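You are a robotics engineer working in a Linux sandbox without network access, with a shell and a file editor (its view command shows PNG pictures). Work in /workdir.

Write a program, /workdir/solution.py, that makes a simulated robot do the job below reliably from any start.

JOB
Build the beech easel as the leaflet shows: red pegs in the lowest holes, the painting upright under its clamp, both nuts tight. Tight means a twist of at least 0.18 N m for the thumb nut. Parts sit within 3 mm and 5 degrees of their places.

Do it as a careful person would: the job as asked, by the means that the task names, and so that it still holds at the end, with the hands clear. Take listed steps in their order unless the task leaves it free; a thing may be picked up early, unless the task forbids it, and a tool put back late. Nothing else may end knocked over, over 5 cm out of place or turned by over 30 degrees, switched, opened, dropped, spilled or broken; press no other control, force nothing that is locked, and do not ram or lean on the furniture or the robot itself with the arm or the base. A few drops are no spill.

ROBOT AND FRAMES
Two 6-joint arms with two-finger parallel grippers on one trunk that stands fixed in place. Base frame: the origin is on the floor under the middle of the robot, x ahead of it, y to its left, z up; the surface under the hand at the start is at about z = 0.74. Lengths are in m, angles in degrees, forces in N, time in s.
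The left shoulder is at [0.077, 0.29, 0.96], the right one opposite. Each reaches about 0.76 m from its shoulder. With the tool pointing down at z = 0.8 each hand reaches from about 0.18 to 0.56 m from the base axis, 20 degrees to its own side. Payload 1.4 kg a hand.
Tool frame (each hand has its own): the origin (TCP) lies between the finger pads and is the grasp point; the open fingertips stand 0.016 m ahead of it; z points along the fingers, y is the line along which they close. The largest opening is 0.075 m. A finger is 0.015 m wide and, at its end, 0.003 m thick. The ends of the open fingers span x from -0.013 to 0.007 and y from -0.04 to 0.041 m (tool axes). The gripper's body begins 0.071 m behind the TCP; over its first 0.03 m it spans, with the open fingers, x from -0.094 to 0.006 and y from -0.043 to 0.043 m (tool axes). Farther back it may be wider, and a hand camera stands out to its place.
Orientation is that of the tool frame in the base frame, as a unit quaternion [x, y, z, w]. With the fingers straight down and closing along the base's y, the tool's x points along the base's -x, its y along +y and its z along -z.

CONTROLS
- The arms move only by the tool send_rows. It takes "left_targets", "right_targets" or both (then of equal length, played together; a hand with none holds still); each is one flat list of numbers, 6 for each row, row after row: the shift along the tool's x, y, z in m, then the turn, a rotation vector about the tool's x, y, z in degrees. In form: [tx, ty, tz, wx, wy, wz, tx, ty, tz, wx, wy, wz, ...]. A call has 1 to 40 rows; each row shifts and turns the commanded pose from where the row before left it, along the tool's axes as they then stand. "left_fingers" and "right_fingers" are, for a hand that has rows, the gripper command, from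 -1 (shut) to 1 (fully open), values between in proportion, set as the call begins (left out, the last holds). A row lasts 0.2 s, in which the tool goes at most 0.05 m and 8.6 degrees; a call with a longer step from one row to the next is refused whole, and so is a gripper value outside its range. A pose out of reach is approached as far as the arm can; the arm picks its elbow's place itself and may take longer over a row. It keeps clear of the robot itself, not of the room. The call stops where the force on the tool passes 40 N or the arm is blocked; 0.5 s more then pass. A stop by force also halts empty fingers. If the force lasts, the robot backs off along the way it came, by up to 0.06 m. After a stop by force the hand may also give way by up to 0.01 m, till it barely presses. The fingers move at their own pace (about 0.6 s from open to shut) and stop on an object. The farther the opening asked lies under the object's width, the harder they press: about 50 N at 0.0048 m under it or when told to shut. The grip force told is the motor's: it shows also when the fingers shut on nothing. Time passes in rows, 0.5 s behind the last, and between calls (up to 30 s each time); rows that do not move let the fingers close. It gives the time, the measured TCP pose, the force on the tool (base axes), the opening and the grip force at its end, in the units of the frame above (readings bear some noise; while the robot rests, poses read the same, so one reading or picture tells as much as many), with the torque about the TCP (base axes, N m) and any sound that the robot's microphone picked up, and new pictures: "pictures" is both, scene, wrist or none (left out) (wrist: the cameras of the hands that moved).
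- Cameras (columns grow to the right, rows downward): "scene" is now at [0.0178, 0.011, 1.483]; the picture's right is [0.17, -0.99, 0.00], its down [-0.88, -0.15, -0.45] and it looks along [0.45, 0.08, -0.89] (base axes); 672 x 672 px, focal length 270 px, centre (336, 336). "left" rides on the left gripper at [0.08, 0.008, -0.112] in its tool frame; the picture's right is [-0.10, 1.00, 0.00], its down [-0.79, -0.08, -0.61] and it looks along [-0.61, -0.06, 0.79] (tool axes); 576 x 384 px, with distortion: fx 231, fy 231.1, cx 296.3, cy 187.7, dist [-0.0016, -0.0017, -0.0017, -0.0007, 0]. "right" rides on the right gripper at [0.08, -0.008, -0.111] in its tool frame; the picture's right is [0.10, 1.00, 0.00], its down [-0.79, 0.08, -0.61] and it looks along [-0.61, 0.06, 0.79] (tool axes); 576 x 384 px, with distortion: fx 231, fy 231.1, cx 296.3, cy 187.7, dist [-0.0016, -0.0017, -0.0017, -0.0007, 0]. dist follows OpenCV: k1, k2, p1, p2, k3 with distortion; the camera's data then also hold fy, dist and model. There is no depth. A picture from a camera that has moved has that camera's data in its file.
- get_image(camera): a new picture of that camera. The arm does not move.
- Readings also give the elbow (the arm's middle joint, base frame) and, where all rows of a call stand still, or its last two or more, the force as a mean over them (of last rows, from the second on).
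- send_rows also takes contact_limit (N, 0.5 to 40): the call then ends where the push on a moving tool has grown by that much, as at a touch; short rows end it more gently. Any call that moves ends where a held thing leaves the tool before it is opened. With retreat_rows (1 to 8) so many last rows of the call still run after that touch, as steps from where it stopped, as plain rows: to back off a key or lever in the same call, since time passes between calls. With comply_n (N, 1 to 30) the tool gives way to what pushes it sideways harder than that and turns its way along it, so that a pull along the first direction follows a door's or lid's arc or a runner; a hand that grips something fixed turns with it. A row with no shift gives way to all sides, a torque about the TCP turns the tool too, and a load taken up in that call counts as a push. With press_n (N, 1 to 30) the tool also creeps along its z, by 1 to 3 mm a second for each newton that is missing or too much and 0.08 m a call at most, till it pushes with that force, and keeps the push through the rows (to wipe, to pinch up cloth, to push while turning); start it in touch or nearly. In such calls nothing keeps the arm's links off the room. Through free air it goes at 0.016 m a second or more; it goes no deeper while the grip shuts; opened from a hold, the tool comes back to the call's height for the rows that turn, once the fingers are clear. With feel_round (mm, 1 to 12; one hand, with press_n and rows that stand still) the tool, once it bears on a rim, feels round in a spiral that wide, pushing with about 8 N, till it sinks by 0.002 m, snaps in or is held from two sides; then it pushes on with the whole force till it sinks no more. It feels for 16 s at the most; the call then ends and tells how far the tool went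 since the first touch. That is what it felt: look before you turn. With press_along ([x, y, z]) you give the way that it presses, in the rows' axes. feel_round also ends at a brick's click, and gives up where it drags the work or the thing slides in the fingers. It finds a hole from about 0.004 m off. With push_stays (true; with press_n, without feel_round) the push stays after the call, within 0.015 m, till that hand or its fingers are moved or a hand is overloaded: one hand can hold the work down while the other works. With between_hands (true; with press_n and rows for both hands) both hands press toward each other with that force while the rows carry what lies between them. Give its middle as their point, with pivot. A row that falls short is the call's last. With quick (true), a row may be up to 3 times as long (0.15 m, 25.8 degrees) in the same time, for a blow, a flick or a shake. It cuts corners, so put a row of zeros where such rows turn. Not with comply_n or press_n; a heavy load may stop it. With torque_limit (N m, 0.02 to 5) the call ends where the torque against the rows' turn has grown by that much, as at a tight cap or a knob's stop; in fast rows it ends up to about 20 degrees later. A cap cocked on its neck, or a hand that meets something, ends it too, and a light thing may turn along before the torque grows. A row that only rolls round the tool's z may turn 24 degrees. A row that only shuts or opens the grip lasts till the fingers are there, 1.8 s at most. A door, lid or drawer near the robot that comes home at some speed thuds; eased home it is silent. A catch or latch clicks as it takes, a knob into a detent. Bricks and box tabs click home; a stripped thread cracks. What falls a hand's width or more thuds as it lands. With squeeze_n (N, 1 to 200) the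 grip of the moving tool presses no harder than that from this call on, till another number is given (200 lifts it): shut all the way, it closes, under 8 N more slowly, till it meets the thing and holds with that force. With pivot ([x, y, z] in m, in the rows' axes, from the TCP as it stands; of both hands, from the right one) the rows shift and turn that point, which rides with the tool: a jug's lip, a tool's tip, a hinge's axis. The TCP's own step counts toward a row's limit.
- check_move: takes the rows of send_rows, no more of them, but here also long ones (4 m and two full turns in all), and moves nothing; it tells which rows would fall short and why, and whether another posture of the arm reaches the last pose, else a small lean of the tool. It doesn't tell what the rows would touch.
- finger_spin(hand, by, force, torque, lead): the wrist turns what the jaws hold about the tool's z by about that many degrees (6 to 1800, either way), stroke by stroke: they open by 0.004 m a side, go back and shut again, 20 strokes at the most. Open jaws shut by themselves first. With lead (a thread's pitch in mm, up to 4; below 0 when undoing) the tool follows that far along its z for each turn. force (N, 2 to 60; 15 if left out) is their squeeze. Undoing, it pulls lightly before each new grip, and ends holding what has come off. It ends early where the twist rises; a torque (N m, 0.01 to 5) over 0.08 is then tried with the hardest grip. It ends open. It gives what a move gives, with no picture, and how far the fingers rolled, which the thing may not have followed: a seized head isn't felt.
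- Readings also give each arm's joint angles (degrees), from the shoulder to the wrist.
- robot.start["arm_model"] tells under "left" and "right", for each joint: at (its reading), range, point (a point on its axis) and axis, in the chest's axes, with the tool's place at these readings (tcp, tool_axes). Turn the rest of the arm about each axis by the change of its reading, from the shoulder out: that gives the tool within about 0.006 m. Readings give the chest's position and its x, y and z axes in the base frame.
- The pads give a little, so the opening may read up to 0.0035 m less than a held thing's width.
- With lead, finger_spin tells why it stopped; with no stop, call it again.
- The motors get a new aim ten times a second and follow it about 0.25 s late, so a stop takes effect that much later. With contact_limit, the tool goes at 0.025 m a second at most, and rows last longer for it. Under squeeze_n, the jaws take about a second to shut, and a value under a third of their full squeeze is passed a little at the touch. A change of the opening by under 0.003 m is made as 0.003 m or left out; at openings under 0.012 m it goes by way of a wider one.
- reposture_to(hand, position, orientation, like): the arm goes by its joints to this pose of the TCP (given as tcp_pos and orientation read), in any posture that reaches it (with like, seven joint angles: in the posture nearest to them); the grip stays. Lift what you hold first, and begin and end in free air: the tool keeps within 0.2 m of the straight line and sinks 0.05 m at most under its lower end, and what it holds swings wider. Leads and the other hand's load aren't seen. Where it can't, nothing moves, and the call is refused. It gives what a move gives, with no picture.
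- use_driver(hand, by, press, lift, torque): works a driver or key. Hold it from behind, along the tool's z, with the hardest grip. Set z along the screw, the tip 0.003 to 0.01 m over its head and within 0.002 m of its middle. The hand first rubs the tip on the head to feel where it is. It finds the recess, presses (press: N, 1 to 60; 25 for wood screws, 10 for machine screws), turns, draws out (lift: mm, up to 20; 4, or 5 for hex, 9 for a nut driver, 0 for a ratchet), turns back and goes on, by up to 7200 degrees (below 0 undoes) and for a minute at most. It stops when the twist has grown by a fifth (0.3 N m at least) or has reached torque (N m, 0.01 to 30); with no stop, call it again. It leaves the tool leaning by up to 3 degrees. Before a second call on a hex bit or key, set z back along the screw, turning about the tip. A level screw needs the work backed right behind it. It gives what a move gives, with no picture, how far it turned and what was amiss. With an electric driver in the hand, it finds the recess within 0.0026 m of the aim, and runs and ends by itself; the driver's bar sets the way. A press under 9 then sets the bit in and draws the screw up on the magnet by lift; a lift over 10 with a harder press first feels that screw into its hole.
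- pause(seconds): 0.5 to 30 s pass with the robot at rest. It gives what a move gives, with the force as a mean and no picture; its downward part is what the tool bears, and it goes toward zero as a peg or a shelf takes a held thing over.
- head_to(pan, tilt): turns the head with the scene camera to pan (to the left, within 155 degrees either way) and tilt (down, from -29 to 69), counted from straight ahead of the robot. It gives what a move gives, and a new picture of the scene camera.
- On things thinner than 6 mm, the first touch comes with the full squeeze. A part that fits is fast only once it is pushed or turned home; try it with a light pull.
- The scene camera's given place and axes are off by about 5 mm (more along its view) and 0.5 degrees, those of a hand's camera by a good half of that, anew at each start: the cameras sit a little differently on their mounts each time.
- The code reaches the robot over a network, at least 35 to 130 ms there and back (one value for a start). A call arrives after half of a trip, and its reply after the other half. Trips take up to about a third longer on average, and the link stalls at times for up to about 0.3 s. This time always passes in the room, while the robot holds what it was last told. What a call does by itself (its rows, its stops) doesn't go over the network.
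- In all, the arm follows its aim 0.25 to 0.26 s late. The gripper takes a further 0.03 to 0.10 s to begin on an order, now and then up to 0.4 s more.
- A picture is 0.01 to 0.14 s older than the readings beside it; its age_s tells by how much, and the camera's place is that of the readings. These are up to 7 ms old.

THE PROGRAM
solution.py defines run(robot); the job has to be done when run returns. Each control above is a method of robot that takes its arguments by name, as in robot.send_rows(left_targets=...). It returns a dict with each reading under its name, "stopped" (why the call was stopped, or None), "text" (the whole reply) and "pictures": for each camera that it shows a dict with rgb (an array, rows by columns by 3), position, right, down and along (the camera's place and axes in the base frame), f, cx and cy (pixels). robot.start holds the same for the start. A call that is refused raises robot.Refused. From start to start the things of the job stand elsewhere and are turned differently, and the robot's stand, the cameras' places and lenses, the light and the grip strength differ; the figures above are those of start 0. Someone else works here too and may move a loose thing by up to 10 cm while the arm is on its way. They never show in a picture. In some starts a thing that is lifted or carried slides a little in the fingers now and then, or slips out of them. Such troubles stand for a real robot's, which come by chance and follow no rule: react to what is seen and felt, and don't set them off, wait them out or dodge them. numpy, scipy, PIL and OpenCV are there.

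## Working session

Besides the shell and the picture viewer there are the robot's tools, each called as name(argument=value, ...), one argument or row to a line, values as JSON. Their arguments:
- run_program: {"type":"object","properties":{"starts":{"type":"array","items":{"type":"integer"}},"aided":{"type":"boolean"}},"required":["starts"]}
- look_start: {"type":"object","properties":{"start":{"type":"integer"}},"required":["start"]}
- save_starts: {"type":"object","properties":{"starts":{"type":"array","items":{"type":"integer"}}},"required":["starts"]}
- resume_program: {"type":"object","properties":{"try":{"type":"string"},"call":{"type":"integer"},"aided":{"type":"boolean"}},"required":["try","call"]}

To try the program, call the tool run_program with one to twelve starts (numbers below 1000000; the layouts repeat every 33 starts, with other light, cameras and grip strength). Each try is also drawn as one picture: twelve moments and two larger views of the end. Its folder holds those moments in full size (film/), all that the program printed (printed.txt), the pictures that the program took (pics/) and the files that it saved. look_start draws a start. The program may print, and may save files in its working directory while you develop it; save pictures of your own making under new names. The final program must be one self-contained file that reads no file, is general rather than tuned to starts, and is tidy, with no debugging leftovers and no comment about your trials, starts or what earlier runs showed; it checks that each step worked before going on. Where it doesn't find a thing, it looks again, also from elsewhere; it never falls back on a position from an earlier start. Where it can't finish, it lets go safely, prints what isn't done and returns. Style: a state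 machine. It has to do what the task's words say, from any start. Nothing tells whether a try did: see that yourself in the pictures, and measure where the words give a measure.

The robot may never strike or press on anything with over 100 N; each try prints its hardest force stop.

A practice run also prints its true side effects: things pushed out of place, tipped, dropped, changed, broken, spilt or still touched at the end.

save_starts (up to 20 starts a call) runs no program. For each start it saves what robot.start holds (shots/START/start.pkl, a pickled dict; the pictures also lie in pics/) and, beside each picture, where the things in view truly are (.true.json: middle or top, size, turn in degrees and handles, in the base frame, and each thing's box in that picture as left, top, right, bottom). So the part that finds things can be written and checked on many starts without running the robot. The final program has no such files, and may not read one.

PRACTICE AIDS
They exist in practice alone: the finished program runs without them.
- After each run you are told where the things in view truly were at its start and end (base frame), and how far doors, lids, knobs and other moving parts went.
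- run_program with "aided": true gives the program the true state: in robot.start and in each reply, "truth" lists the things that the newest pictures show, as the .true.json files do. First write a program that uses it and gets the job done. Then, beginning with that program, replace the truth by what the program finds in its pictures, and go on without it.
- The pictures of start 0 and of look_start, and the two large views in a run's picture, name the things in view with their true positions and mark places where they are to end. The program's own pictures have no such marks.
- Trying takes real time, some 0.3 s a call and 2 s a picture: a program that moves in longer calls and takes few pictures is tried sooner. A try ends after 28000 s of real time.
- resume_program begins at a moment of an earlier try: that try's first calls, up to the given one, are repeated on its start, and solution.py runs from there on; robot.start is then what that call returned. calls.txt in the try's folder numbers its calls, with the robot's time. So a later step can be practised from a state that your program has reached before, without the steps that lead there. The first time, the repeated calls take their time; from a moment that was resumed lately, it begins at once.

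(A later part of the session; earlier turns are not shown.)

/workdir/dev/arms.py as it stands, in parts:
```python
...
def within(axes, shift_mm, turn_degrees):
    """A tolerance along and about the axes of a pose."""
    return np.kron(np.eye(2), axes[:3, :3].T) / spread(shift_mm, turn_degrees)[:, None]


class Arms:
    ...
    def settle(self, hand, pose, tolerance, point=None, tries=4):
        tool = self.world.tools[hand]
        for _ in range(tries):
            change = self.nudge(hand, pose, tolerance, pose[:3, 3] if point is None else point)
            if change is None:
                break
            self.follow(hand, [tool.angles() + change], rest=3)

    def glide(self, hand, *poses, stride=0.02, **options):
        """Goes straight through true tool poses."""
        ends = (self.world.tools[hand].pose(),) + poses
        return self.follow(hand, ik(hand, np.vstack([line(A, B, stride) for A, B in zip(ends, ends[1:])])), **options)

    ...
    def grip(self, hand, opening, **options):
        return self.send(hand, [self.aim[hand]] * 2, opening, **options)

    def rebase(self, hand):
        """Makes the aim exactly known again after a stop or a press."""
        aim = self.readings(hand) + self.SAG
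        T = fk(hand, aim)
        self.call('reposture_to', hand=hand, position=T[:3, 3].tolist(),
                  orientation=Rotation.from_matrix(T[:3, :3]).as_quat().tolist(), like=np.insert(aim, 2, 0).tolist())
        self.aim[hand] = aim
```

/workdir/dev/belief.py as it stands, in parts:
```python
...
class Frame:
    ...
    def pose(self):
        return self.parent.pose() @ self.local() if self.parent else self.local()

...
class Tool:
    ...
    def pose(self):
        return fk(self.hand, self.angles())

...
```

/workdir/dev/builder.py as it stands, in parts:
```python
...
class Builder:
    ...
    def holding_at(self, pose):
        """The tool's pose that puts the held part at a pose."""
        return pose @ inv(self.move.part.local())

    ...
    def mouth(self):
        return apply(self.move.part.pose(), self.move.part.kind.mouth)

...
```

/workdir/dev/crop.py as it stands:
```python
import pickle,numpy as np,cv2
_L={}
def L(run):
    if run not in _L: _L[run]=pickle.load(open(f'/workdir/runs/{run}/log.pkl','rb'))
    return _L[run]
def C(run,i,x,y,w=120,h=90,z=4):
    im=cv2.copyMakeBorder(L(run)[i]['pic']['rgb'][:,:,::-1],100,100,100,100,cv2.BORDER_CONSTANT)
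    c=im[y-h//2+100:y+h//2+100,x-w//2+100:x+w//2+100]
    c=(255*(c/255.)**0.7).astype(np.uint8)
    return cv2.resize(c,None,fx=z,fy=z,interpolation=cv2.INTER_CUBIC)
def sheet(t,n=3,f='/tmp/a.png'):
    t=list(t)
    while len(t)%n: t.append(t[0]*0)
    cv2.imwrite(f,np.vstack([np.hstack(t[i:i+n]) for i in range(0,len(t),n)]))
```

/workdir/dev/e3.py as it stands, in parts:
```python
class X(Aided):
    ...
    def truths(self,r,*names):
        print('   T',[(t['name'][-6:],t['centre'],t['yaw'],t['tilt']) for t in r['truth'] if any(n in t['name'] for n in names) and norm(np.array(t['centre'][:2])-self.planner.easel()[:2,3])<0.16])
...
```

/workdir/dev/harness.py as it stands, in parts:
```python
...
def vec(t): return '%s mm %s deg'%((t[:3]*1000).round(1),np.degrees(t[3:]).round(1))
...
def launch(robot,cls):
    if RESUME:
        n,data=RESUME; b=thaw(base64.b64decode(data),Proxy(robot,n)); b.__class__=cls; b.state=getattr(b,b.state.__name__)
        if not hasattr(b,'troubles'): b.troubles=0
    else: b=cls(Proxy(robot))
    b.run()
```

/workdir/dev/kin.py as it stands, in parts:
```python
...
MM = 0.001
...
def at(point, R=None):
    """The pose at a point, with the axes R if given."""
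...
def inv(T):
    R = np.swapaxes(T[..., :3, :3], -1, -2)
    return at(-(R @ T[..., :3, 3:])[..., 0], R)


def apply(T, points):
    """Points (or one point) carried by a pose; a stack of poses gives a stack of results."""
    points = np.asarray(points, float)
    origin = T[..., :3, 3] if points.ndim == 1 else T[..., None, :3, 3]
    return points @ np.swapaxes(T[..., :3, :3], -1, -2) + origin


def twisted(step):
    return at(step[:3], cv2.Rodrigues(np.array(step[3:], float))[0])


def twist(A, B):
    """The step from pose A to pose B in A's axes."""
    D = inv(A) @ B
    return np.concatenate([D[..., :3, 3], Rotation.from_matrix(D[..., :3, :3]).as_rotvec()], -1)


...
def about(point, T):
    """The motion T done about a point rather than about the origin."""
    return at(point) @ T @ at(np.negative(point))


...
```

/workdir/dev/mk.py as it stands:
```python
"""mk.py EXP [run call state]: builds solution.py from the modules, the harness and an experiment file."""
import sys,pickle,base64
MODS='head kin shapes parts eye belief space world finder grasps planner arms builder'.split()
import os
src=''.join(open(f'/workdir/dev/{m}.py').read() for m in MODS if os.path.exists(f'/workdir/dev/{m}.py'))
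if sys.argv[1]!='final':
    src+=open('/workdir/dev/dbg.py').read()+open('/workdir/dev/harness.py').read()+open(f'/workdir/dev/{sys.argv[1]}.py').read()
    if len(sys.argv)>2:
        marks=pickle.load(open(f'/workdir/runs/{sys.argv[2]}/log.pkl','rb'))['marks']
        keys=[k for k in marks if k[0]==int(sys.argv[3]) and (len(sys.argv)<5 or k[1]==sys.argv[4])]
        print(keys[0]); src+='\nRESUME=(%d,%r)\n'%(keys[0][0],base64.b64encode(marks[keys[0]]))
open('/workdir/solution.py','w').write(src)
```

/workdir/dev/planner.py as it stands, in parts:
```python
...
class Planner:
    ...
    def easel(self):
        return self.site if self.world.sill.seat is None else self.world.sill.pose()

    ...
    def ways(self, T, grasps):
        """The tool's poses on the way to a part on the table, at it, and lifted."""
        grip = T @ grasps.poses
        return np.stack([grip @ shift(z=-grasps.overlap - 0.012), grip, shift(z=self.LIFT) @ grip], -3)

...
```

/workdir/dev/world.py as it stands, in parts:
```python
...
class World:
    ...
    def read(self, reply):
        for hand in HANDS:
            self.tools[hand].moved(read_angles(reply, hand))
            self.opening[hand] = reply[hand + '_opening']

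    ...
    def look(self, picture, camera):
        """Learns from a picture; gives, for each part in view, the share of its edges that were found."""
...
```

```bash
cd /workdir/dev; cat space.py grasps.py planner.py dbg.py view.py
```

```text
# ---------------------------------------------------------------- room to move
# The robot and what it carries are balls (x, y, z, radius); obstacles are boxes.

FAR = 0.05
ROBOT_BOXES = [(-80, 165, -410, 410, 820, 890), (-50, 50, -50, 50, 890, 1600)]


def steps(a, b, stride):
    return np.linspace(a, b, max(2, math.ceil(abs(b - a) / stride) + 1))


def finger_balls():
    balls = []
    for z in np.r_[16, 11, 6, 0:-67:-7.3]:
        back, outside = [np.interp(-z, -FINGER_Z, side) for side in (FINGER_BACK, FINGER_OUTSIDE)]
        radius = float(np.clip(-z / 15, 0, 2))
        balls += [(x, y, z, radius) for x in steps(back, FINGER_FRONT, 9) for y in (0, outside)]
        balls += [(x, outside / 2, z, radius) for x in (back, FINGER_FRONT) if outside > 10]
    return np.array(balls) * MM


def palm_balls(hand):
    balls = [(x, y, -74, 13) for x in steps(-83, -5, 12) for y in steps(-32, 32, 12)]
    balls += [(-80, 0, -94, 20), (86, 8 * SIDE[hand], -119, 20)] + [(-44, 0, z, 33) for z in (-100, -122, -144, -166)]
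    return np.array(balls + [(x, 8 * SIDE[hand], -125, 8) for x in steps(-15, 70, 9)]) * MM


FINGER_BALLS = finger_balls()
PALM_BALLS = {hand: palm_balls(hand) for hand in HANDS}
LINK_BALLS = {0: np.array([(0, 0, z, 0.042) for z in steps(0.1, 0.22, 0.04)] + [(0, 0, 0.264, 0.06)]),
              1: np.array([(-0.06, 0, z, 0.04) for z in steps(0.02, 0.245, 0.035)]),
              2: np.array([(-0.06, 0, 0.074, 0.042), (-0.05, 0, 0.03, 0.036)])}


def hand_balls(hand, opening):
    finger = FINGER_BALLS + [0, opening / 2, 0, 0]
    return np.vstack([finger, finger * [1, -1, 1, 1], PALM_BALLS[hand]])


def part_balls(kind, stride=0.009):
    """Points along the edges of a part's bulk."""
    points = []
    for box in kind.bulk:
        for k in range(3):
            points += list(itertools.product(*[steps(*box[i], stride) if i == k else box[i] for i in range(3)]))
    return np.pad(np.array(points), ((0, 0), (0, 1)))


def carried(T, balls):
    centres = apply(T, balls[:, :3])
    return np.concatenate([centres, np.broadcast_to(balls[:, 3:], centres.shape[:-1] + (1,))], -1)


def arm_balls(frames):
    return np.concatenate([carried(frames[k], balls) for k, balls in LINK_BALLS.items()], -2)


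class Obstacles:
    """Boxes, each with its owner."""

    def __init__(self):
        self.boxes = []

    def add(self, T, bulk, owner=None, round=False):
        for box in bulk:
            centre, half = T @ at(box.mean(1)), (box[:, 1] - box[:, 0]) / 2
            reach = np.abs(centre[:3, :3]) @ half + FAR
            self.boxes.append((inv(centre), half, round, centre[:3, 3] - reach, centre[:3, 3] + reach, owner))
        return self

    def add_part(self, kind, T, owner=None):
        return self.add(T, kind.bulk, owner, kind.round)

    def distances(self, balls):
        """For a stack of sets of balls, the distance of each set from each box, up to FAR."""
        result = np.full((len(balls), len(self.boxes)), FAR)
        columns = np.ascontiguousarray(np.moveaxis(balls, -1, 0), np.float32)
        low, high = (columns[:3] - columns[3]).min(2).T, (columns[:3] + columns[3]).max(2).T
        for k, (into, half, round, box_low, box_high, _) in enumerate(self.boxes):
            near = np.nonzero(((low < box_high) & (high > box_low)).all(1))[0]
            if len(near):
                some = columns[:, near].reshape(4, -1)
                p = np.abs(np.float32(into[:3, :3]) @ some[:3] + np.float32(into[:3, 3:]))
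                if round:
                    p[0], p[1] = np.hypot(p[0], p[1]), 0
                p -= np.float32(half[:, None])
                inside = np.minimum(np.maximum(np.maximum(p[0], p[1]), p[2]), 0)
                outside = np.sqrt(np.square(np.maximum(p, 0)).sum(0))
                result[near, k] = np.minimum((inside + outside - some[3]).reshape(len(near), -1).min(1), FAR)
        return result

    def clearance(self, balls):
        return self.distances(balls).min(1, initial=FAR)

    def touched(self, balls, margin):
        near = self.distances(balls).min(0) < margin
        return list(dict.fromkeys(box[-1] for box, hit in zip(self.boxes, near) if hit))


ROBOT = Obstacles().add(SAME, np.array(ROBOT_BOXES).reshape(-1, 3, 2) * MM + np.array([-0.008, 0.008]))


def over_table(balls, table_z=TABLE_Z):
    return (balls[..., 2] - balls[..., 3]).min(-1) - table_z


class Space:
    """How much room one arm has, with a given grip and load, among obstacles and beside the other arm."""

    def __init__(self, hand, opening, obstacles, load=None, other=None):
        self.hand, self.obstacles, self.other = hand, obstacles, other
        self.balls = hand_balls(hand, opening)
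        if load is not None:
            self.balls = np.vstack([self.balls, load])

    def bodies(self, q):
        frames = link_frames(self.hand, q)
        return carried(frames[-1], self.balls), arm_balls(frames)

    def clearance(self, q, table_weight=1.0):
        if len(q) > 200:
            return np.concatenate([self.clearance(q[i:i + 200], table_weight) for i in range(0, len(q), 200)])
        hand, arm = self.bodies(q)
        room = [over_table(hand) * table_weight] + [o.clearance(balls) for o in (self.obstacles, ROBOT) for balls in (hand, arm)]
        coarse = np.concatenate([hand[:, ::4], hand[:, 2 * len(FINGER_BALLS):][:, :len(PALM_BALLS[self.hand])], arm], 1)
        room.append(self.apart(coarse[:, :-arm.shape[1]], np.array([[*SHOULDER[self.hand], 0.09]])))
        if self.other is not None:
            room.append(self.apart(coarse, self.other) - 0.015)
        return np.min(room, 0)

    @staticmethod
    def apart(balls, others):
        square = (np.square(balls[..., :3]).sum(-1)[..., None] + np.square(others[:, :3]).sum(-1)
                  - 2 * balls[..., :3] @ others[:, :3].T)
        return (np.sqrt(np.maximum(square, 0)) - balls[..., 3:] - others[:, 3]).min((1, 2))

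    def path(self, start, goal, offset):
        """Joint waypoints from start to goal that keep well clear, or None."""
        ends = np.array([start, goal])
        room_at_ends = np.minimum(self.clearance(ends), 0.03) - 0.002
        weight = np.array([1.3, 1.3, 1.0, 0.7, 0.6, 0.4])
        low, high = np.maximum(ends.min(0) - 45, LIMITS[:, 0] + offset + [0, 0, 8, 3, 14, 3]), \
            np.minimum(ends.max(0) + 45, LIMITS[:, 1] + offset - [0, 0, 3, 3, 14, 3])
        random = np.random.default_rng(0)

        def free_share(a, b, wanted):
            share = np.linspace(0, 1, int(norm((b - a) * weight) / 2.0) + 2)[1:]
            q = a + (b - a) * share[:, None]
            needed = (room_at_ends + 0.0012 * np.maximum(norm((q[:, None] - ends) * weight) - 3, 0)).min(1)
            blocked = np.nonzero(self.clearance(q) < np.minimum(needed, wanted))[0]
            return 1.0 if not len(blocked) else 0.0 if blocked[0] < 2 else share[blocked[0] - 2]

        def extend(tree, target, wanted):
            nearest = min(tree, key=lambda way: norm((way[-1] - target) * weight))
            share = free_share(nearest[-1], target, wanted)
            if share > 0:
                tree.append(nearest + [nearest[-1] + (target - nearest[-1]) * share])
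            return share

        def shorten(way, wanted):
            for _ in range(30 if len(way) > 2 else 0):
                i, j = sorted(random.integers(0, len(way) - 1, 2))
                a, b = [way[k] + (way[k + 1] - way[k]) * random.uniform() for k in (i, j)]
                if i < j and free_share(a, b, wanted) == 1:
                    way = way[:i + 1] + [a, b] + way[j + 1:]
            kept = [0]
            while kept[-1] < len(way) - 1:
                kept.append(next((j for j in range(len(way) - 1, kept[-1] + 1, -1)
                                  if free_share(way[kept[-1]], way[j], wanted) == 1), kept[-1] + 1))
            return [way[k] for k in kept]

        for wanted, tries in ((0.028, 150), (0.014, 400)):
            trees = [[start]], [[goal]]
            if free_share(start, goal, wanted) == 1:
                return [start, goal]
            for n in range(tries):
                one, two = trees[n % 2], trees[1 - n % 2]
                target = random.uniform(low, high)
                if n % 4 < 2:
                    target = np.clip(one[random.integers(len(one))][-1] + random.normal(0, 12, 6), low, high)
                if extend(one, target, wanted) > 0 and extend(two, one[-1][-1], wanted) == 1:
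                    return shorten(trees[0][-1] + trees[1][-1][-2::-1], wanted)
        return None


# ---------------------------------------------------------------- grasps

@dataclass
class Grasps:
    """Tool poses in a part's frame, with the width gripped, the fingers' overlap and a cost."""
    poses: np.ndarray
    width: np.ndarray
    overlap: np.ndarray
    cost: np.ndarray

    def __getitem__(self, which):
        return Grasps(self.poses[which], self.width[which], self.overlap[which], self.cost[which])


@functools.cache
def grasps_of(name, up):
    """The ways to take a part from above when its axis `up` (a tuple) points up."""
    kind, up = KINDS[name], np.array(up, float)
    upward = int(np.abs(up).argmax())
    pitch = np.r_[-55:56:5.0]
    rows = []
    for box, across, flip in itertools.product(np.array(kind.grips, float).reshape(-1, 3, 2) * MM, range(3), (1, -1)):
        width, along = np.ptp(box[across]), 3 - upward - across
        if across == upward or width > 0.06 or (kind.round and (across == 1 or flip < 0)):
            continue
        bottom, top = np.sort(box[upward] * up[upward])
        tip = max(bottom + 0.003, top - 0.023)
        y = np.eye(3)[across] * flip
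        level = at(np.zeros(3), np.c_[np.cross(y, -up), y, -up])
        inset = max(np.ptp(box[along]) / 2 - 0.008, 0)
        for offset in np.linspace(-inset, inset, 2 * int(inset / 0.009 + 0.5) + 1):
            point = box.mean(1) + np.eye(3)[along] * offset
            point[upward] = 0
            height = tip + 0.007 * np.cos(np.radians(pitch)) + 0.006 * np.abs(np.sin(np.radians(pitch)))
            poses = at(point + up * height[:, None]) @ level @ ry(pitch) @ shift(z=-0.009)
            cost = (np.square((point[along] - kind.spot[along]) / 0.045) + np.square(pitch / 35)
                    + 1.5 * (level[:3, 0] @ kind.view < -0.5) + 1.5 * (top - tip < 0.0091 < kind.shape.hi[2] - 0.006))
            overlap = ((kind.bulk * up[:, None]).max() - tip) / np.cos(np.radians(pitch))
            rows.append((poses, np.full(len(pitch), width), overlap, cost))
    if not rows:
        return None
    grasps = Grasps(*[np.concatenate(column) for column in zip(*rows)])
    lying = resting(kind, tuple(up))
    room, _ = hand_room('left', lying @ grasps.poses, grasps.width, Obstacles().add_part(kind, lying))
    return grasps[np.isfinite(room_cost(room))]


def resting(kind, up):
    """The pose of a part that lies on the table with its middle over the origin and the given axis up."""
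    up = np.array(up, float)
    x = np.roll(np.abs(up), 1)
    T = at(np.zeros(3), np.array([x, np.cross(up, x), up]))
    box = apply(T, [kind.shape.lo, kind.shape.hi])
    return shift(*-box.mean(0)[:2], TABLE_Z - box[:, 2].min()) @ T


def upward_axis(T):
    k = int(np.abs(T[2, :3]).argmax())
    return tuple(np.eye(3)[k] * np.sign(T[2, k]) + 0.0)


def hand_room(hand, poses, width, obstacles, table_z=TABLE_Z, slack=(0.014, 0.009)):
    """The room that the opened hand has at some poses, and by how much it is best opened there."""
    room = np.zeros((len(slack), len(poses)))
    for w, (k, extra) in itertools.product(np.unique(width), enumerate(slack)):
        balls = hand_balls(hand, min(w + extra, FULL_OPENING))
        for some in np.array_split(np.nonzero(width == w)[0], len(poses) // 200 + 1):
            if len(some):
                placed = carried(poses[some], balls)
                room[k, some] = np.minimum(obstacles.clearance(placed), over_table(placed, table_z) * 2)
    return room.max(0), np.array(slack)[room.argmax(0)]


def room_cost(room):
    return np.where(room > 0.0028, np.square(np.maximum(0.007 - room, 0) / 0.003), np.inf)


def reach_cost(hand, poses, offset):
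    """Poses (..., n, 4, 4) that an arm is to pass through: what it costs that they are near its limits."""
    q = ik(hand, poses)
    margin = joint_margin(q - offset).min(-1)
    smooth = np.nan_to_num(np.abs(np.diff(q, axis=-2)).max((-1, -2), initial=0), nan=99) < 50
    return np.where((margin > 3) & smooth, np.square(np.maximum(12 - margin, 0) / 7), np.inf)


def seats_before(kind, seat):
    """The parts that may be on the easel when this one goes on, with their seats."""
    kinds = list(KINDS.values())
    return [(other, T) for other in kinds[:kinds.index(kind) + 1] for k, T in enumerate(other.seats)
            if other is not kind or k != seat]


@dataclass
class Fittings:
    """Ways to put a part in its seat: grasp, spin, the tool's poses on the way (easel's frame), cost, opening."""
    grasp: np.ndarray
    spin: np.ndarray
    poses: np.ndarray
    cost: np.ndarray
    slack: np.ndarray


@functools.cache
def fittings_of(name, up, seat, hand):
    kind, grasps = KINDS[name], grasps_of(name, up)
    spin, grasp = [a.ravel() for a in np.indices((len(kind.spins), len(grasps.cost)))]
    seated = kind.seats[seat] @ kind.spins[spin] @ grasps.poses[grasp]
    obstacles, with_part = Obstacles(), Obstacles().add_part(kind, kind.seats[seat])
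    for other, T in seats_before(kind, seat):
        obstacles.add_part(other, T)
    with_part.boxes += obstacles.boxes
    room, slack = hand_room(hand, seated, grasps.width[grasp], with_part, 0.0)
    keep = np.isfinite(room_cost(room))
    spin, grasp, seated, room, slack = spin[keep], grasp[keep], seated[keep], room[keep], slack[keep]
    way = [at(-kind.way_in * back) @ seated for back in steps(0, kind.entry + HOVER, 0.015)]
    out = seated @ shift(z=-grasps.overlap[grasp] - 0.006)
    for poses in way[1:] + [out]:
        room = np.minimum(room, hand_room(hand, poses, grasps.width[grasp], obstacles, 0.0, (0.012,))[0] + 0.001)
    cost = room_cost(room) + grasps.cost[grasp]
    keep = np.isfinite(cost)
    poses = np.stack([way[-1], way[len(way) // 2], seated, out], 1)
    return Fittings(grasp[keep], spin[keep], poses[keep], cost[keep], slack[keep])


# ---------------------------------------------------------------- what to move next, and how

@dataclass
class Move:
    """One part taken by one hand and put in a seat (target in the easel's frame) or on the table."""
    part: Part
    hand: str
    grasp: Grasps
    slack: tuple
    target: np.ndarray
    seat: int = None


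def parked(hand):
    side = SIDE[hand]
    return ik(hand, at(SHOULDER[hand] * [1, 1, 0]) @ rz(70 * side) @ shift(0.24, 0, 1.0) @ DOWN)


def whole_arm(hand, q):
    frames = link_frames(hand, q)
    return np.vstack([carried(frames[-1], hand_balls(hand, FULL_OPENING)[::5]), arm_balls(frames)])


def best_few(cost, count, within=3.0):
    """Some of the cheap options, the cheapest first."""
< truncated lines 336-341 >
...4, 14], [0, 60]], [[-85, 85], [-123, 30], [0, 60]],
                          [[-26, 26], [-169, -123], [0, 60]]]) * MM
    ELBOW_ROOM = 0.03
    LIFT = 0.035

    def __init__(self, world):
        self.world, self.site, self.failed = world, None, []

    def easel(self):
        return self.site if self.world.sill.seat is None else self.world.sill.pose()

    def offset(self, hand):
        return self.world.tools[hand].offset()

    def obstacles(self, without=()):
        obstacles = Obstacles()
        obstacles.boxes += self.world.furniture.boxes
        for part in self.world.parts:
            if part.found and part not in without and not isinstance(part.parent, Tool):
                obstacles.add_part(part.kind, part.pose(), part)
        return obstacles

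    def room(self, hand, poses, width, obstacles):
        """The cost of the room that arm and hand have along some ways (n, k, 4, 4), and the best opening."""
        q = ik(hand, poses)
        other = whole_arm(OTHER[hand], parked(OTHER[hand]))
        room, slacks = np.full((2, len(poses)), -1.0), np.array([0.016, 0.009])
        for w, k in itertools.product(np.unique(width), range(2)):
            which = (width == w) & (room[0] < 0.007)
            if which.any():
                space = Space(hand, min(w + slacks[k], FULL_OPENING), obstacles, other=other)
                room[k, which] = space.clearance(q[which].reshape(-1, 6), 2.0).reshape(which.sum(), -1).min(1)
        return room_cost(room.max(0)), slacks[room.argmax(0)]

    def ways(self, T, grasps):
        """The tool's poses on the way to a part on the table, at it, and lifted."""
        grip = T @ grasps.poses
        return np.stack([grip @ shift(z=-grasps.overlap - 0.012), grip, shift(z=self.LIFT) @ grip], -3)

    def picks(self, part, hand, obstacles):
        """For each grasp of a loose part: its cost, the opening, and the part's pose as it is taken."""
        kind, T = part.kind, part.pose()
        grasps = grasps_of(kind.name, upward_axis(T))
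        poses = T @ (kind.spins if kind.round else SAME[None])
        ways = self.ways(poses[:, None], grasps)
        cost, slack = reach_cost(hand, ways, self.offset(hand)), np.zeros(ways.shape[:2])
        which = np.isfinite(cost)
        if which.any():
            room, slack[which] = self.room(hand, ways[which][:, :2], grasps.width[np.nonzero(which)[1]], obstacles)
            cost[which] += room
        for failed_hand, tool in self.failed:
            distance, angle = gap(ways[:, :, 1], tool)
            cost += 2.0 * ((failed_hand == hand) & (distance < 0.015) & (angle < 12))
        spin, every = cost.argmin(0), np.arange(len(grasps.cost))
        return cost[spin, every], slack[spin, every], poses[spin]

    def fits(self, kind, up, seat, hand, obstacles):
        """The fittings that an arm can do where the easel is, with their costs."""
        fittings = fittings_of(kind.name, up, seat, hand)
        ways = self.easel() @ fittings.poses
        cost = fittings.cost + reach_cost(hand, ways, self.offset(hand))
        which = np.argsort(cost)[:min(np.isfinite(cost).sum(), 300)]
        room = np.full(len(cost), np.inf)
        if len(which):
            room[which] = self.room(hand, ways[which], grasps_of(kind.name, up).width[fittings.grasp[which]], obstacles)[0]
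        return fittings, cost + room

    def choose_site(self):
        """Where the easel is best built: every seat within reach, few loose parts in the way."""
        x, y, yaw = [a.ravel() for a in np.meshgrid(np.arange(0.25, 0.53, 0.015), np.arange(-0.42, 0.43, 0.02),
                                                    np.arange(0, 360, 10.0))]
        sites = shift(x, y, TABLE_Z) @ rz(yaw) @ shift(y=-POSTS_Y * MM)
        outline = apply(sites, np.vstack([corners(box.ravel()) for box in self.FOOTPRINT]))
        sites = sites[self.world.table_room(outline).min(1) > 0.02]
        cost = np.min([[norm(apply(sites, seat[:3, 3])[:, :2] - SHOULDER[hand][:2]) for seat in KINDS['nut'].seats]
                       for hand in HANDS], 0).max(0)
        cost = np.square(np.maximum(cost - 0.33, 0) / 0.02)
        for name in ('ledge', 'peg', 'painting', 'upright', 'clamp', 'cup', 'head rail', 'dipper rail', 'foot'):
            kind = KINDS[name]
            keep = np.argsort(cost)[:min(np.isfinite(cost).sum(), 2500)]
            sites, cost = sites[keep], cost[keep]
            for seat in range(len(kind.seats)):
                by_hand = []
                for hand in HANDS:
                    fittings = fittings_of(name, upward_axis(kind.rest), seat, hand)
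                    some = best_few(fittings.cost, 30, 4.0)
                    by_hand.append((reach_cost(hand, sites[:, None, None] @ fittings.poses[some], self.offset(hand))
                                    + fittings.cost[some]).min(1))
                cost = cost + np.min(by_hand, 0)
        area = Obstacles().add(SAME, self.FOOTPRINT)
        for part in self.world.parts[1:]:
            balls = carried(inv(sites) @ part.pose(), part_balls(part.kind, 0.03))
            cost = cost + 0.7 * (area.clearance(balls) < self.ELBOW_ROOM)
        for k in np.argsort(cost)[:min(np.isfinite(cost).sum(), 150)]:
            self.site = sites[k]
            if all(self.within_reach(KINDS[name]) for name in ('peg', 'ledge', 'upright', 'painting', 'cup', 'dipper rail', 'foot')):
                return True
        return False

    def within_reach(self, kind):
        for seat in range(len(kind.seats)):
            obstacles = Obstacles()
            obstacles.boxes += self.world.furniture.boxes
            for other, T in seats_before(kind, seat):
                obstacles.add_part(other, self.site @ T)
            if not any((self.fits(kind, upward_axis(kind.rest), seat, hand, obstacles)[1] < 12).any() for hand in HANDS):
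                return False
        return True

    def intruders(self):
        """Loose parts that lie where the easel is to stand."""
        area = Obstacles().add(self.easel(), self.FOOTPRINT)
        return [part for part in self.world.parts[1:] if part.loose()
                and area.clearance(carried(part.pose()[None], part_balls(part.kind)))[0] < self.ELBOW_ROOM - 0.01]

    def free_places(self, part):
        """Poses on the table where a part could be laid, and how crowded each is."""
        kind, up = part.kind, upward_axis(part.pose())
        x, y, yaw = [a.ravel() for a in np.meshgrid(np.arange(0.22, 0.6, 0.025), np.arange(-0.58, 0.59, 0.025),
                                                    np.arange(0, 360, 20.0) if not kind.round else [0])]
        places = shift(x, y) @ rz(yaw) @ resting(kind, up)
        places = places[self.world.table_room(apply(places, corners(np.c_[kind.shape.lo, kind.shape.hi].ravel()))).min(1) > 0.015]
        balls = carried(places, part_balls(kind, 0.025))
        site = Obstacles().add(self.easel(), self.FOOTPRINT).clearance(balls)
        room = np.minimum(self.obstacles([part]).clearance(balls), site - self.ELBOW_ROOM + 0.012)
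        keep = room > 0.016
        return places[keep], np.square(np.maximum(0.038 - room[keep], 0) / 0.016)

    def next_move(self, kind):
        """The next move toward filling a seat of this kind, or None."""
        for part in self.intruders():
            move = self.aside(part)
            if move:
                return move
        parts = [part for part in self.world.parts if part.kind is kind and part.loose()]
        moves = [self.direct(part) for part in parts]
        if any(moves):
            return min((m for m in moves if m), key=lambda m: m[0])[1]
        return next(filter(None, map(self.aside, parts)), None)

    def open_seats(self, kind):
        taken = [part.seat for part in self.world.parts if part.kind is kind]
        return [seat for seat in range(len(kind.seats)) if seat not in taken]

    def direct(self, part):
        """The cheapest way of a part straight into a seat, as (cost, move), or None."""
        kind, up, best = part.kind, upward_axis(part.pose()), None
        grasps = grasps_of(kind.name, up)
        for hand in HANDS:
            pick, slack, poses = self.picks(part, hand, self.obstacles())
            for seat in self.open_seats(kind) if np.isfinite(pick).any() else ():
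                fittings, cost = self.fits(kind, up, seat, hand, self.obstacles([part]))
                total = cost + pick[fittings.grasp]
                if total.min(initial=np.inf) < (best[0] if best else fittings.cost.min(initial=0) + 9):
                    k = total.argmin()
                    g = fittings.grasp[k]
                    grasp = grasps[g]
                    spin = inv(part.pose()) @ poses[g]
                    grasp.poses = spin @ grasp.poses
                    target = kind.seats[seat] @ kind.spins[fittings.spin[k]] @ inv(spin)
                    best = total[k], Move(part, hand, grasp, (slack[g], fittings.slack[k]), target, seat)
        return best

    def onward(self, part, places):
        """For places on the table: the cost of taking the part from there to a seat, by reach alone."""
        kind, up = part.kind, upward_axis(part.pose())
        grasps, options = grasps_of(kind.name, up), []
        for hand, seat in itertools.product(HANDS, self.open_seats(kind)[:1]):
            fittings, cost = self.fits(kind, up, seat, hand, Obstacles())
            by_grasp = np.full(len(grasps.cost), np.inf)
            np.minimum.at(by_grasp, fittings.grasp, cost)
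            some = best_few(by_grasp, 12)
            spins = kind.spins[::3] if kind.round else SAME[None]
            ways = self.ways((places[:, None] @ spins)[:, :, None], grasps[some]).reshape(len(places), -1, 3, 4, 4)
            cost = reach_cost(hand, ways, self.offset(hand)) + np.tile(by_grasp[some], len(spins))
            options.append((hand, ways, np.tile(grasps.width[some], len(spins)), cost))
        return options

    def aside(self, part):
        """A move to a free place on the table, if possible one from which the part can be built in."""
        kind, T = part.kind, part.pose()
        grasps, (places, crowding) = grasps_of(kind.name, upward_axis(T)), self.free_places(part)
        obstacles, others, lay = self.obstacles(), self.obstacles([part]), []
        for hand in HANDS:
            pick, slack, poses = self.picks(part, hand, obstacles)
            some = best_few(pick + grasps.cost, 14)
            if len(some) and len(places):
                chosen = grasps[some]
                spins = inv(T) @ poses[some]
                chosen.poses = spins @ chosen.poses
                cost = reach_cost(hand, self.ways(places[:, None], chosen), self.offset(hand)) + pick[some] + chosen.cost
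                lay.append((hand, chosen, slack[some], cost))
        if not lay:
            return None
        there = np.min([cost.min(1) for *_, cost in lay], 0) + crowding + 2 * norm(places[:, :3, 3] - T[:3, 3])
        keep = np.nonzero(np.isfinite(there))[0]
        if not len(keep):
            return None
        onward = self.onward(part, places[keep])
        middle = 20 + 30 * norm(places[keep][:, :2, 3] - [0.38, self.easel()[1, 3] / 2])
        further = np.min([cost.min(1, initial=np.inf) for *_, cost in onward] + [middle], 0)
        best = None
        for n, i in enumerate(np.argsort(there[keep] + further)[:400]):
            if best and (n > 40 or best[0] < there[keep[i]] + further[i] + 0.3):
                break
            then = middle[i]
            for hand, ways, width, cost in onward:
                which = np.isfinite(cost[i])
                if which.any():
                    then = min(then, (cost[i, which] + self.room(hand, ways[i, which], width[which], others)[0]).min())
            for hand, chosen, slack, cost in lay:
                which = np.nonzero(np.isfinite(cost[keep[i]]))[0]
                if len(which):
                    room, release = self.room(hand, self.ways(places[keep[i]], chosen[which]), chosen.width[which], others)
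                    total = cost[keep[i], which] + room + then + there[keep[i]] - min(c[keep[i]].min() for *_, c in lay)
                    k = total.argmin()
                    if total[k] < (best[0] if best else np.inf):
                        best = total[k], Move(part, hand, chosen[which[k]], (slack[which[k]], release[k]), places[keep[i]])

NAME={'easel sill':'sill','easel foot':'foot','dipper rail':'dipper rail','dipper cup':'cup','easel upright':'upright','ledge peg':'peg','easel ledge':'ledge','small canvas painting':'painting','canvas clamp':'clamp','head rail':'head rail','thumb nut':'nut'}
def true_poses(truth):
    out=[]
    for t in truth:
        if t['name'] in NAME:
            k=KINDS[NAME[t['name']]]; R=rz(t['yaw'])@k.rest
            out.append((k,at(np.array(t['centre'])-R[:3,:3]@k.shape.middle)@R))
    return out
def from_truth(world,truth,noise=0):
    rng=np.random.default_rng(1)
    for k,T in true_poses(truth):
        p=next(p for p in world.parts if p.kind is k and not p.found)
        if noise: T=shift(*rng.normal(0,noise*MM,2))@about(T[:3,3],rz(rng.normal(0,noise/2)))@T
        p.lay(T,on_table(max(noise,0.5),max(noise/2,0.5) if k.name not in('nut','cup') else 0.01))
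def overlay(fit,z=2,box=None):
    pic,E=fit.picture,fit.final
    x0,y0,x1,y1=box or (0,0,pic.width,pic.height)
    im=cv2.resize((255*(pic.rgb[y0:y1,x0:x1,::-1]/255)**0.8).astype(np.uint8),None,fx=z,fy=z,interpolation=cv2.INTER_CUBIC)
    t,s=E.match(np.zeros(len(E.pixel)),1.0)
    for p,w in zip(E.pixel-[x0,y0],s):
        cv2.circle(im,tuple((((p+0.5)*z-0.5)*16).astype(int)),14,(0,255,0) if w>0.3 else (0,0,255),-1,cv2.LINE_AA,4)
    return im
import os; os.environ['MODS']=' '.join(m for m in 'head kin shapes parts eye belief space world finder grasps planner arms builder dbg harness'.split() if os.path.exists(f'/workdir/dev/{m}.py'))
from lib import *
from crop import sheet
import sys
_R={}
def RUN(r):
    if r not in _R: _R[r]=pickle.load(open(f'/workdir/runs/{r}/log.pkl','rb'))
    return _R[r]
def looked(r,n,k=0):
    n,cam,st,pic,truth=[l for l in RUN(r)['looks'] if l[0]==n][k]
    return thaw(st),cam,unpack(pic),truth
def mark(r,n): return thaw([v for k,v in RUN(r)['marks'].items() if k[0]==n][-1])
def show(r,n,z=2,box=None,k=0,raw=False):
    b,cam,pic,truth=looked(r,n,k); w=b.world; P=Picture(pic)
    if raw:
        x0,y0,x1,y1=box or (0,0,P.width,P.height)
        return cv2.resize((255*(P.rgb[y0:y1,x0:x1,::-1]/255)**0.8).astype(np.uint8),None,fx=z,fy=z,interpolation=cv2.INTER_CUBIC)
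    w.look(P,cam); w.belief.covariance=w.belief.covariance*1e-6; f=w.fit(P,cam,[p for p in w.parts if p.found]); return overlay(f,z,box)
if __name__=='__main__':
    r=sys.argv[1]; raw='raw' in sys.argv; ns=[int(a) for a in sys.argv[2:] if a.isdigit()]
    zoom='zoom' in sys.argv
    sheet([show(r,n,*( (3,(180,60,420,260)) if zoom else (1.4 if len(ns)>1 else 2,None)),raw=raw) for n in ns],min(len(ns),2))
```

View /workdir/start0/pics/000_scene.png

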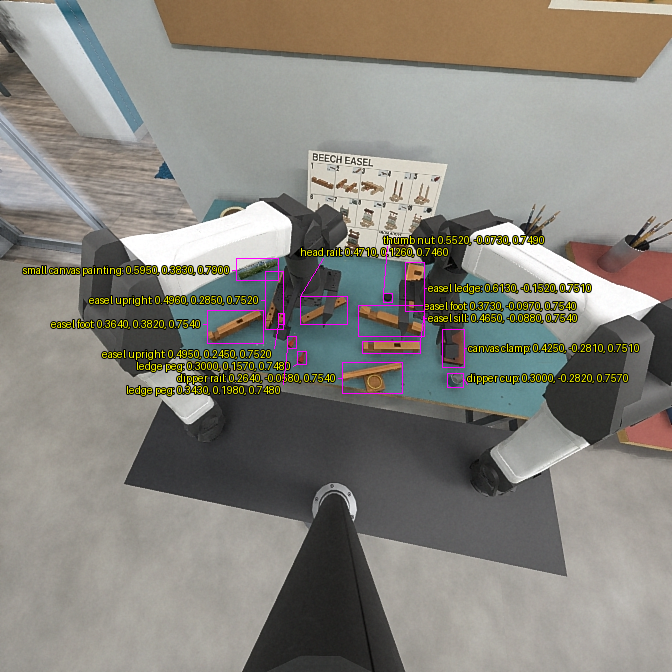

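```bash
cd /workdir/dev; python3 - <<'E'
s=open('e3.py').read()
s+='''
    def stance(self,P,offset,tilt=(0,0,0)):
        move=self.move; P=apply(move.target,np.array(P)*MM)
        return self.holding_at(self.E0@at(np.array(offset)*MM)@about(P,twisted(np.r_[0,0,0,np.radians(tilt)]))@move.target)
    def where(self,P,E=None):
        move=self.move; T=inv(self.E0 if E is None else E)@move.part.pose(); P=np.array(P)*MM
        return (apply(T,P)-apply(move.target,P))/MM, np.degrees(Rotation.from_matrix((T@inv(move.target))[:3,:3]).as_rotvec())
    def go(self,P,*ways,stride=0.002,pictures='none',name='',**k):
        hand=self.move.hand
        r=self.arms.glide(hand,*[self.stance(P,*w) for w in ways],stride=stride,pictures=pictures,**{'learn':False,**k})
        o,t=self.where(P); print('  #%d'%self.arms.robot.n,name,'aim',ways[-1],'at',o.round(1),t.round(1),'F',r[hand+'_wrist_force'])
        if pictures!='none':
            self.look(r,hand); o,t=self.where(P,self.planner.easel()); print('     seen',o.round(1),t.round(1),'base moved',vec(twist(self.E0,self.planner.easel())))
        return r
'''
open('e3.py','w').write(s)
E
cat e3.py > e5.py; cat >> e5.py <<'E'
class E(X):
    def align(self):
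        move,hand,A=self.move,self.move.hand,self.arms; P=(12,38.7,0)
        for k in range(3):
            A.rebase(hand); self.E0=self.planner.easel(); T=(-9,7,0)
            self.go(P,((-3,5,36),T),stride=0.01,pictures='wrist',learn=True); self.E0=self.planner.easel()
            A.settle(hand,self.stance(P,(-3,5,32),T),within(self.E0,(0.7,1,2),1.5),self.mouth())
            self.go(P,((-3,5,23),T))
            self.go(P,((2,5,21),T),stride=0.001)
            if self.where(P)[0][2]<24.5:
                self.go(P,((1,5,16),(-9,0,0)),pictures='wrist')
                self.go(P,((0,-3,16),(-9,0,0)))
                self.go(P,((0,-4,10),(0,0,0)),stride=0.001)
                if self.where(P)[0][2]<12.5:
                    self.go(P,((0,-3,-2),(0,0,0)))
            r=A.grip(hand,None,pictures='wrist'); self.look(r,hand); self.truths(r,'sill','foot'); self.E0=self.planner.easel()
            o,t=self.where(P); print('   end',o.round(1),t.round(1))
            r=self.go(P,((0,0,36),(0,0,0)),stride=0.004,pictures='wrist'); self.truths(r,'sill','foot')
            if max(t['centre'][2] for t in r['truth'] if 'sill' in t['name'])>0.758: break
def run(robot): launch(robot,E)
E
cd ..; python3 dev/mk.py e5 017_start0 82
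```

```text
(82, 'offer')
```

resume_program(
  try="017_start0",
  call=82,
  aided=true,
)

```text
start 0: the program ran to its end; ended at 304 s after 32 calls; force stops 0; side effects: ea foot1 is still touched; picture: runs/021_start0/film.png
truly, at the start (base frame, m): easel sill middle [0.465, -0.088, 0.754], turned 79.0 degrees; easel foot middle [0.364, 0.382, 0.754], turned -140.0 degrees; easel foot middle [0.373, -0.097, 0.754], turned -171.0 degrees; dipper rail middle [0.264, -0.058, 0.754], turned -69.0 degrees; dipper cup middle [0.3, -0.282, 0.757], turned -91.0 degrees; easel upright middle [0.495, 0.245, 0.752], turned -91.0 degrees; ledge peg middle [0.3, 0.157, 0.748], turned -100.0 degrees; easel upright middle [0.496, 0.285, 0.752], turned -90.0 degrees; ledge peg middle [0.343, 0.198, 0.748], turned -107.0 degrees; easel ledge middle [0.613, -0.152, 0.751], turned 174.0 degrees; small canvas painting middle [0.595, 0.383, 0.79], turned -51.0 degrees; canvas clamp middle [0.425, -0.281, 0.751], turned -1.0 degrees; head rail middle [0.471, 0.126, 0.746], turned 130.0 degrees; thumb nut middle [0.552, -0.073, 0.749], turned -55.0 degrees; thumb nut middle [0.545, -0.253, 0.749], turned -137.0 degrees
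truly, at the end (base frame, m): easel sill middle [0.304, 0.159, 0.754], turned 91.0 degrees; easel foot middle [0.364, 0.382, 0.754], turned -140.0 degrees; easel foot middle [0.359, 0.105, 0.786], turned 92.0 degrees; dipper rail middle [0.264, -0.058, 0.754], turned -69.0 degrees; dipper cup middle [0.3, -0.282, 0.757], turned -91.0 degrees; easel upright middle [0.418, 0.418, 0.752], turned 30.0 degrees; ledge peg middle [0.421, -0.008, 0.748], turned -160.0 degrees; easel upright middle [0.496, 0.285, 0.752], turned -90.0 degrees; easel ledge middle [0.613, -0.152, 0.751], turned 174.0 degrees; small canvas painting middle [0.595, 0.383, 0.79], turned -51.0 degrees; canvas clamp middle [0.425, -0.281, 0.751], turned -1.0 degrees; head rail middle [0.541, 0.12, 0.746], turned 60.0 degrees; thumb nut middle [0.552, -0.073, 0.749], turned -55.0 degrees; thumb nut middle [0.545, -0.253, 0.749], turned -137.0 degrees
(-9, 0, 0)) at [-0.4  4.9 28. ] [-8.9  0.1  0.5] F [0.8, 1.4, 6.1]
  look#99 foot:0.77 pain:0.25 sill[2.3 0.7 0.1] foot[ 2.5 -0.4 -1.1]
     seen [-1.1  5.  27.7] [-9.2  0.4  0.8] base moved [-0.  0. -0.] mm [-0. -0. -0.] deg
  #100  aim ((0, -3, 16), (-9, 0, 0)) at [-0.6 -1.2 18.9] [-8.6  0.   0.1] F [1.4, 1.9, 1.1]
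  #101  aim ((0, -4, 10), (0, 0, 0)) at [-1.4 -1.2 13.9] [ 0.7  0.1 -0.1] F [-4.5, -4.1, -1.1]
  look#102 foot:0.82 sill[ 2.3 -0.3  0.1] foot[ 2.3 -0.4 -0.3]
   T [('l sill', [0.302, 0.161, 0.754], 91.0, 0), ('l foot', [0.357, 0.105, 0.768], 91.0, 0)]
   end [-0.7 -1.1 13.9] [ 0.4  0.4 -0.1]
  #103  aim ((0, 0, 36), (0, 0, 0)) at [-2.8  1.  30.7] [ 0.7  0.7 -0. ] F [0.9, 1.2, -0.3]
  look#103 foot:0.85 sill[3.1 0.2 0.1] foot[ 2.4 -0.8 -0.4]
     seen [-1.6  0.6 30. ] [ 0.7  0.8 -0.1] base moved [-1.5  0.3  0. ] mm [ 0. -0.  0.] deg
   T [('l sill', [0.301, 0.159, 0.754], 91.0, 0), ('l foot', [0.355, 0.103, 0.784], 91.0, 0)]
  #105  aim ((-3, 5, 36), (-9, 7, 0)) at [-2.5  6.5 32.5] [-8.5  6.9  0.3] F [-0.4, -1.3, -0.9]
  look#105 foot:0.83 sill[3.  0.3 0. ] foot[ 2.7 -0.1 -0.3]
     seen [-2.1  6.5 31.8] [-8.6  6.8  0.4] base moved [ 0.1  0.  -0. ] mm [-0.  0. -0.] deg
  settle 1.9 0.7 [-0.3  0.5  0.3  0.1 -0.1 -0.1]
  #107  aim ((-3, 5, 23), (-9, 7, 0)) at [-4.7  6.  24.7] [-9.   7.4  0.2] F [-2.5, -3.7, -1.5]
  #108  aim ((2, 5, 21), (-9, 7, 0)) at [-0.9  4.6 24.4] [-8.8  7.5  0. ] F [-1.3, -2.3, -0.1]
  #109  aim ((1, 5, 16), (-9, 0, 0)) at [-0.4  4.6 27.9] [-9.3  0.3  0.3] F [1.4, 0.9, 5.5]
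  look#109 foot:0.78 pain:0.21 sill[3.  0.3 0. ] foot[ 2.  -0.7 -0. ]
     seen [-1.8  4.  27.7] [-9.5  0.6  0.4] base moved [-0.  0. -0.] mm [-0. -0.  0.] deg
  #110  aim ((0, -3, 16), (-9, 0, 0)) at [-1.  -1.  13.7] [-8.8  0.4  0.4] F [-1.7, -1.0, -0.8]
  #111  aim ((0, -4, 10), (0, 0, 0)) at [-0.3 -3.3  8.5] [0.2 0.4 0.1] F [1.1, 1.5, -0.2]
  #112  aim ((0, -3, -2), (0, 0, 0)) at [ 0.4 -3.8  0.2] [-0.   0.1  0.1] F [1.4, 3.2, 0.1]
  look#113 foot:0.81 sill[2.7 0.5 0. ] foot[ 2.3 -0.2 -1. ]
   T [('l sill', [0.304, 0.16, 0.754], 92.0, 0), ('l foot', [0.359, 0.105, 0.755], 91.0, 0)]
   end [-0.7  0.1 -0.2] [-0.2  0.3 -1. ]
  #114  aim ((0, 0, 36), (0, 0, 0)) at [-1.9  0.9 31.5] [0.4 0.5 0.2] F [1.3, 0.4, -0.3]
  look#114 foot:0.85 sill[2.3 0.5 0. ] foot[ 1.9 -0.3 -0.6]
     seen [-0.4  0.  31.5] [0.3 0.6 0.8] base moved [-1.   0.4  0. ] mm [ 0.  -0.  -0.6] deg
   T [('l sill', [0.304, 0.159, 0.754], 91.0, 0), ('l foot', [0.359, 0.105, 0.786], 92.0, 0)]
```

```bash
cd /workdir; cat runs/021_start0/printed.txt | cut -c1-220 | head -40
```

```text
#82 228s offer foot right seat 0
  look#83 foot:0.86 pain:0.40 sill[2.5 0.8 0. ] foot[ 2.7  0.4 -0. ]
#83 234s align foot right seat 0
  #85  aim ((-3, 5, 36), (-9, 7, 0)) at [-3.3 10.  32.6] [-8.1  6.8  0.5] F [-2.5, -3.4, -0.8]
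  look#85 foot:0.80 sill[2.5 0.8 0. ] foot[ 2. -0. -1.]
     seen [-2.4 11.2 31.3] [-8.3  7.   0.9] base moved [-0.1  0.   0. ] mm [-0. -0. -0.] deg
  settle 6.2 1.6 [ 0.6 -1.1  0.7  0.5 -0.4 -0.1]
  #87  aim ((-3, 5, 23), (-9, 7, 0)) at [-0.8  4.6 26.9] [-9.3  6.5 -0. ] F [-0.5, -0.8, 0.2]
  #88  aim ((2, 5, 21), (-9, 7, 0)) at [ 0.1  4.6 24.9] [-8.9  7.1 -0.1] F [-0.1, 0.1, -0.7]
  look#89 foot:0.80 sill[2.5 0.8 0. ] foot[ 2.6 -0.7 -0.6]
   T [('l sill', [0.301, 0.16, 0.754], 90.0, 0), ('l foot', [0.348, 0.106, 0.787], 89.0, 12)]
   end [-1.3  3.1 25. ] [-9.   7.3 -0.3]
  #90  aim ((0, 0, 36), (0, 0, 0)) at [ 2.8 -2.3 35.9] [-0.4 -0.5 -0.1] F [0.1, 0.7, -0.9]
  look#90 foot:0.86 pain:0.39 sill[2.4 0.6 0.1] foot[ 2.3 -0.3 -0.1]
     seen [ 3.1 -1.5 35.4] [-0.8 -0.2 -0.8] base moved [-0.1 -0.9  0. ] mm [ 0.  -0.1  0.8] deg
   T [('l sill', [0.302, 0.16, 0.754], 91.0, 0), ('l foot', [0.357, 0.108, 0.79], 90.0, 2)]
  #92  aim ((-3, 5, 36), (-9, 7, 0)) at [-2.9  8.6 31.4] [-8.3  7.1  0.2] F [-0.4, 1.4, -0.7]
  look#92 foot:0.82 sill[2.3 0.8 0.1] foot[ 2.5 -0.4 -0.6]
     seen [-3.   9.1 30.6] [-8.3  7.2  0.4] base moved [ 0.1  0.1 -0. ] mm [-0. -0. -0.] deg
  settle 4.1 3.0 2.4 1.7 1.5 [ 0.1 -0.8  1.   0.4 -0.4  0.2]
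  #97  aim ((-3, 5, 23), (-9, 7, 0)) at [-1.9  4.5 25. ] [-9.3  6.8  0.1] F [3.0, 4.1, 2.2]
  #98  aim ((2, 5, 21), (-9, 7, 0)) at [-1.2  6.1 24.4] [-8.8  7.3  0.3] F [-3.3, -5.1, -0.9]
  #99  aim ((1, 5, 16), (-9, 0, 0)) at [-0.4  4.9 28. ] [-8.9  0.1  0.5] F [0.8, 1.4, 6.1]
  look#99 foot:0.77 pain:0.25 sill[2.3 0.7 0.1] foot[ 2.5 -0.4 -1.1]
     seen [-1.1  5.  27.7] [-9.2  0.4  0.8] base moved [-0.  0. -0.] mm [-0. -0. -0.] deg
  #100  aim ((0, -3, 16), (-9, 0, 0)) at [-0.6 -1.2 18.9] [-8.6  0.   0.1] F [1.4, 1.9, 1.1]
  #101  aim ((0, -4, 10), (0, 0, 0)) at [-1.4 -1.2 13.9] [ 0.7  0.1 -0.1] F [-4.5, -4.1, -1.1]
  look#102 foot:0.82 sill[ 2.3 -0.3  0.1] foot[ 2.3 -0.4 -0.3]
   T [('l sill', [0.302, 0.161, 0.754], 91.0, 0), ('l foot', [0.357, 0.105, 0.768], 91.0, 0)]
   end [-0.7 -1.1 13.9] [ 0.4  0.4 -0.1]
  #103  aim ((0, 0, 36), (0, 0, 0)) at [-2.8  1.  30.7] [ 0.7  0.7 -0. ] F [0.9, 1.2, -0.3]
  look#103 foot:0.85 sill[3.1 0.2 0.1] foot[ 2.4 -0.8 -0.4]
     seen [-1.6  0.6 30. ] [ 0.7  0.8 -0.1] base moved [-1.5  0.3  0. ] mm [ 0. -0.  0.] deg
   T [('l sill', [0.301, 0.159, 0.754], 91.0, 0), ('l foot', [0.355, 0.103, 0.784], 91.0, 0)]
  #105  aim ((-3, 5, 36), (-9, 7, 0)) at [-2.5  6.5 32.5] [-8.5  6.9  0.3] F [-0.4, -1.3, -0.9]
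  look#105 foot:0.83 sill[3.  0.3 0. ] foot[ 2.7 -0.1 -0.3]
     seen [-2.1  6.5 31.8] [-8.6  6.8  0.4] base moved [ 0.1  0.  -0. ] mm [-0.  0. -0.] deg
  settle 1.9 0.7 [-0.3  0.5  0.3  0.1 -0.1 -0.1]
  #107  aim ((-3, 5, 23), (-9, 7, 0)) at [-4.7  6.  24.7] [-9.   7.4  0.2] F [-2.5, -3.7, -1.5]
  #108  aim ((2, 5, 21), (-9, 7, 0)) at [-0.9  4.6 24.4] [-8.8  7.5  0. ] F [-1.3, -2.3, -0.1]
```

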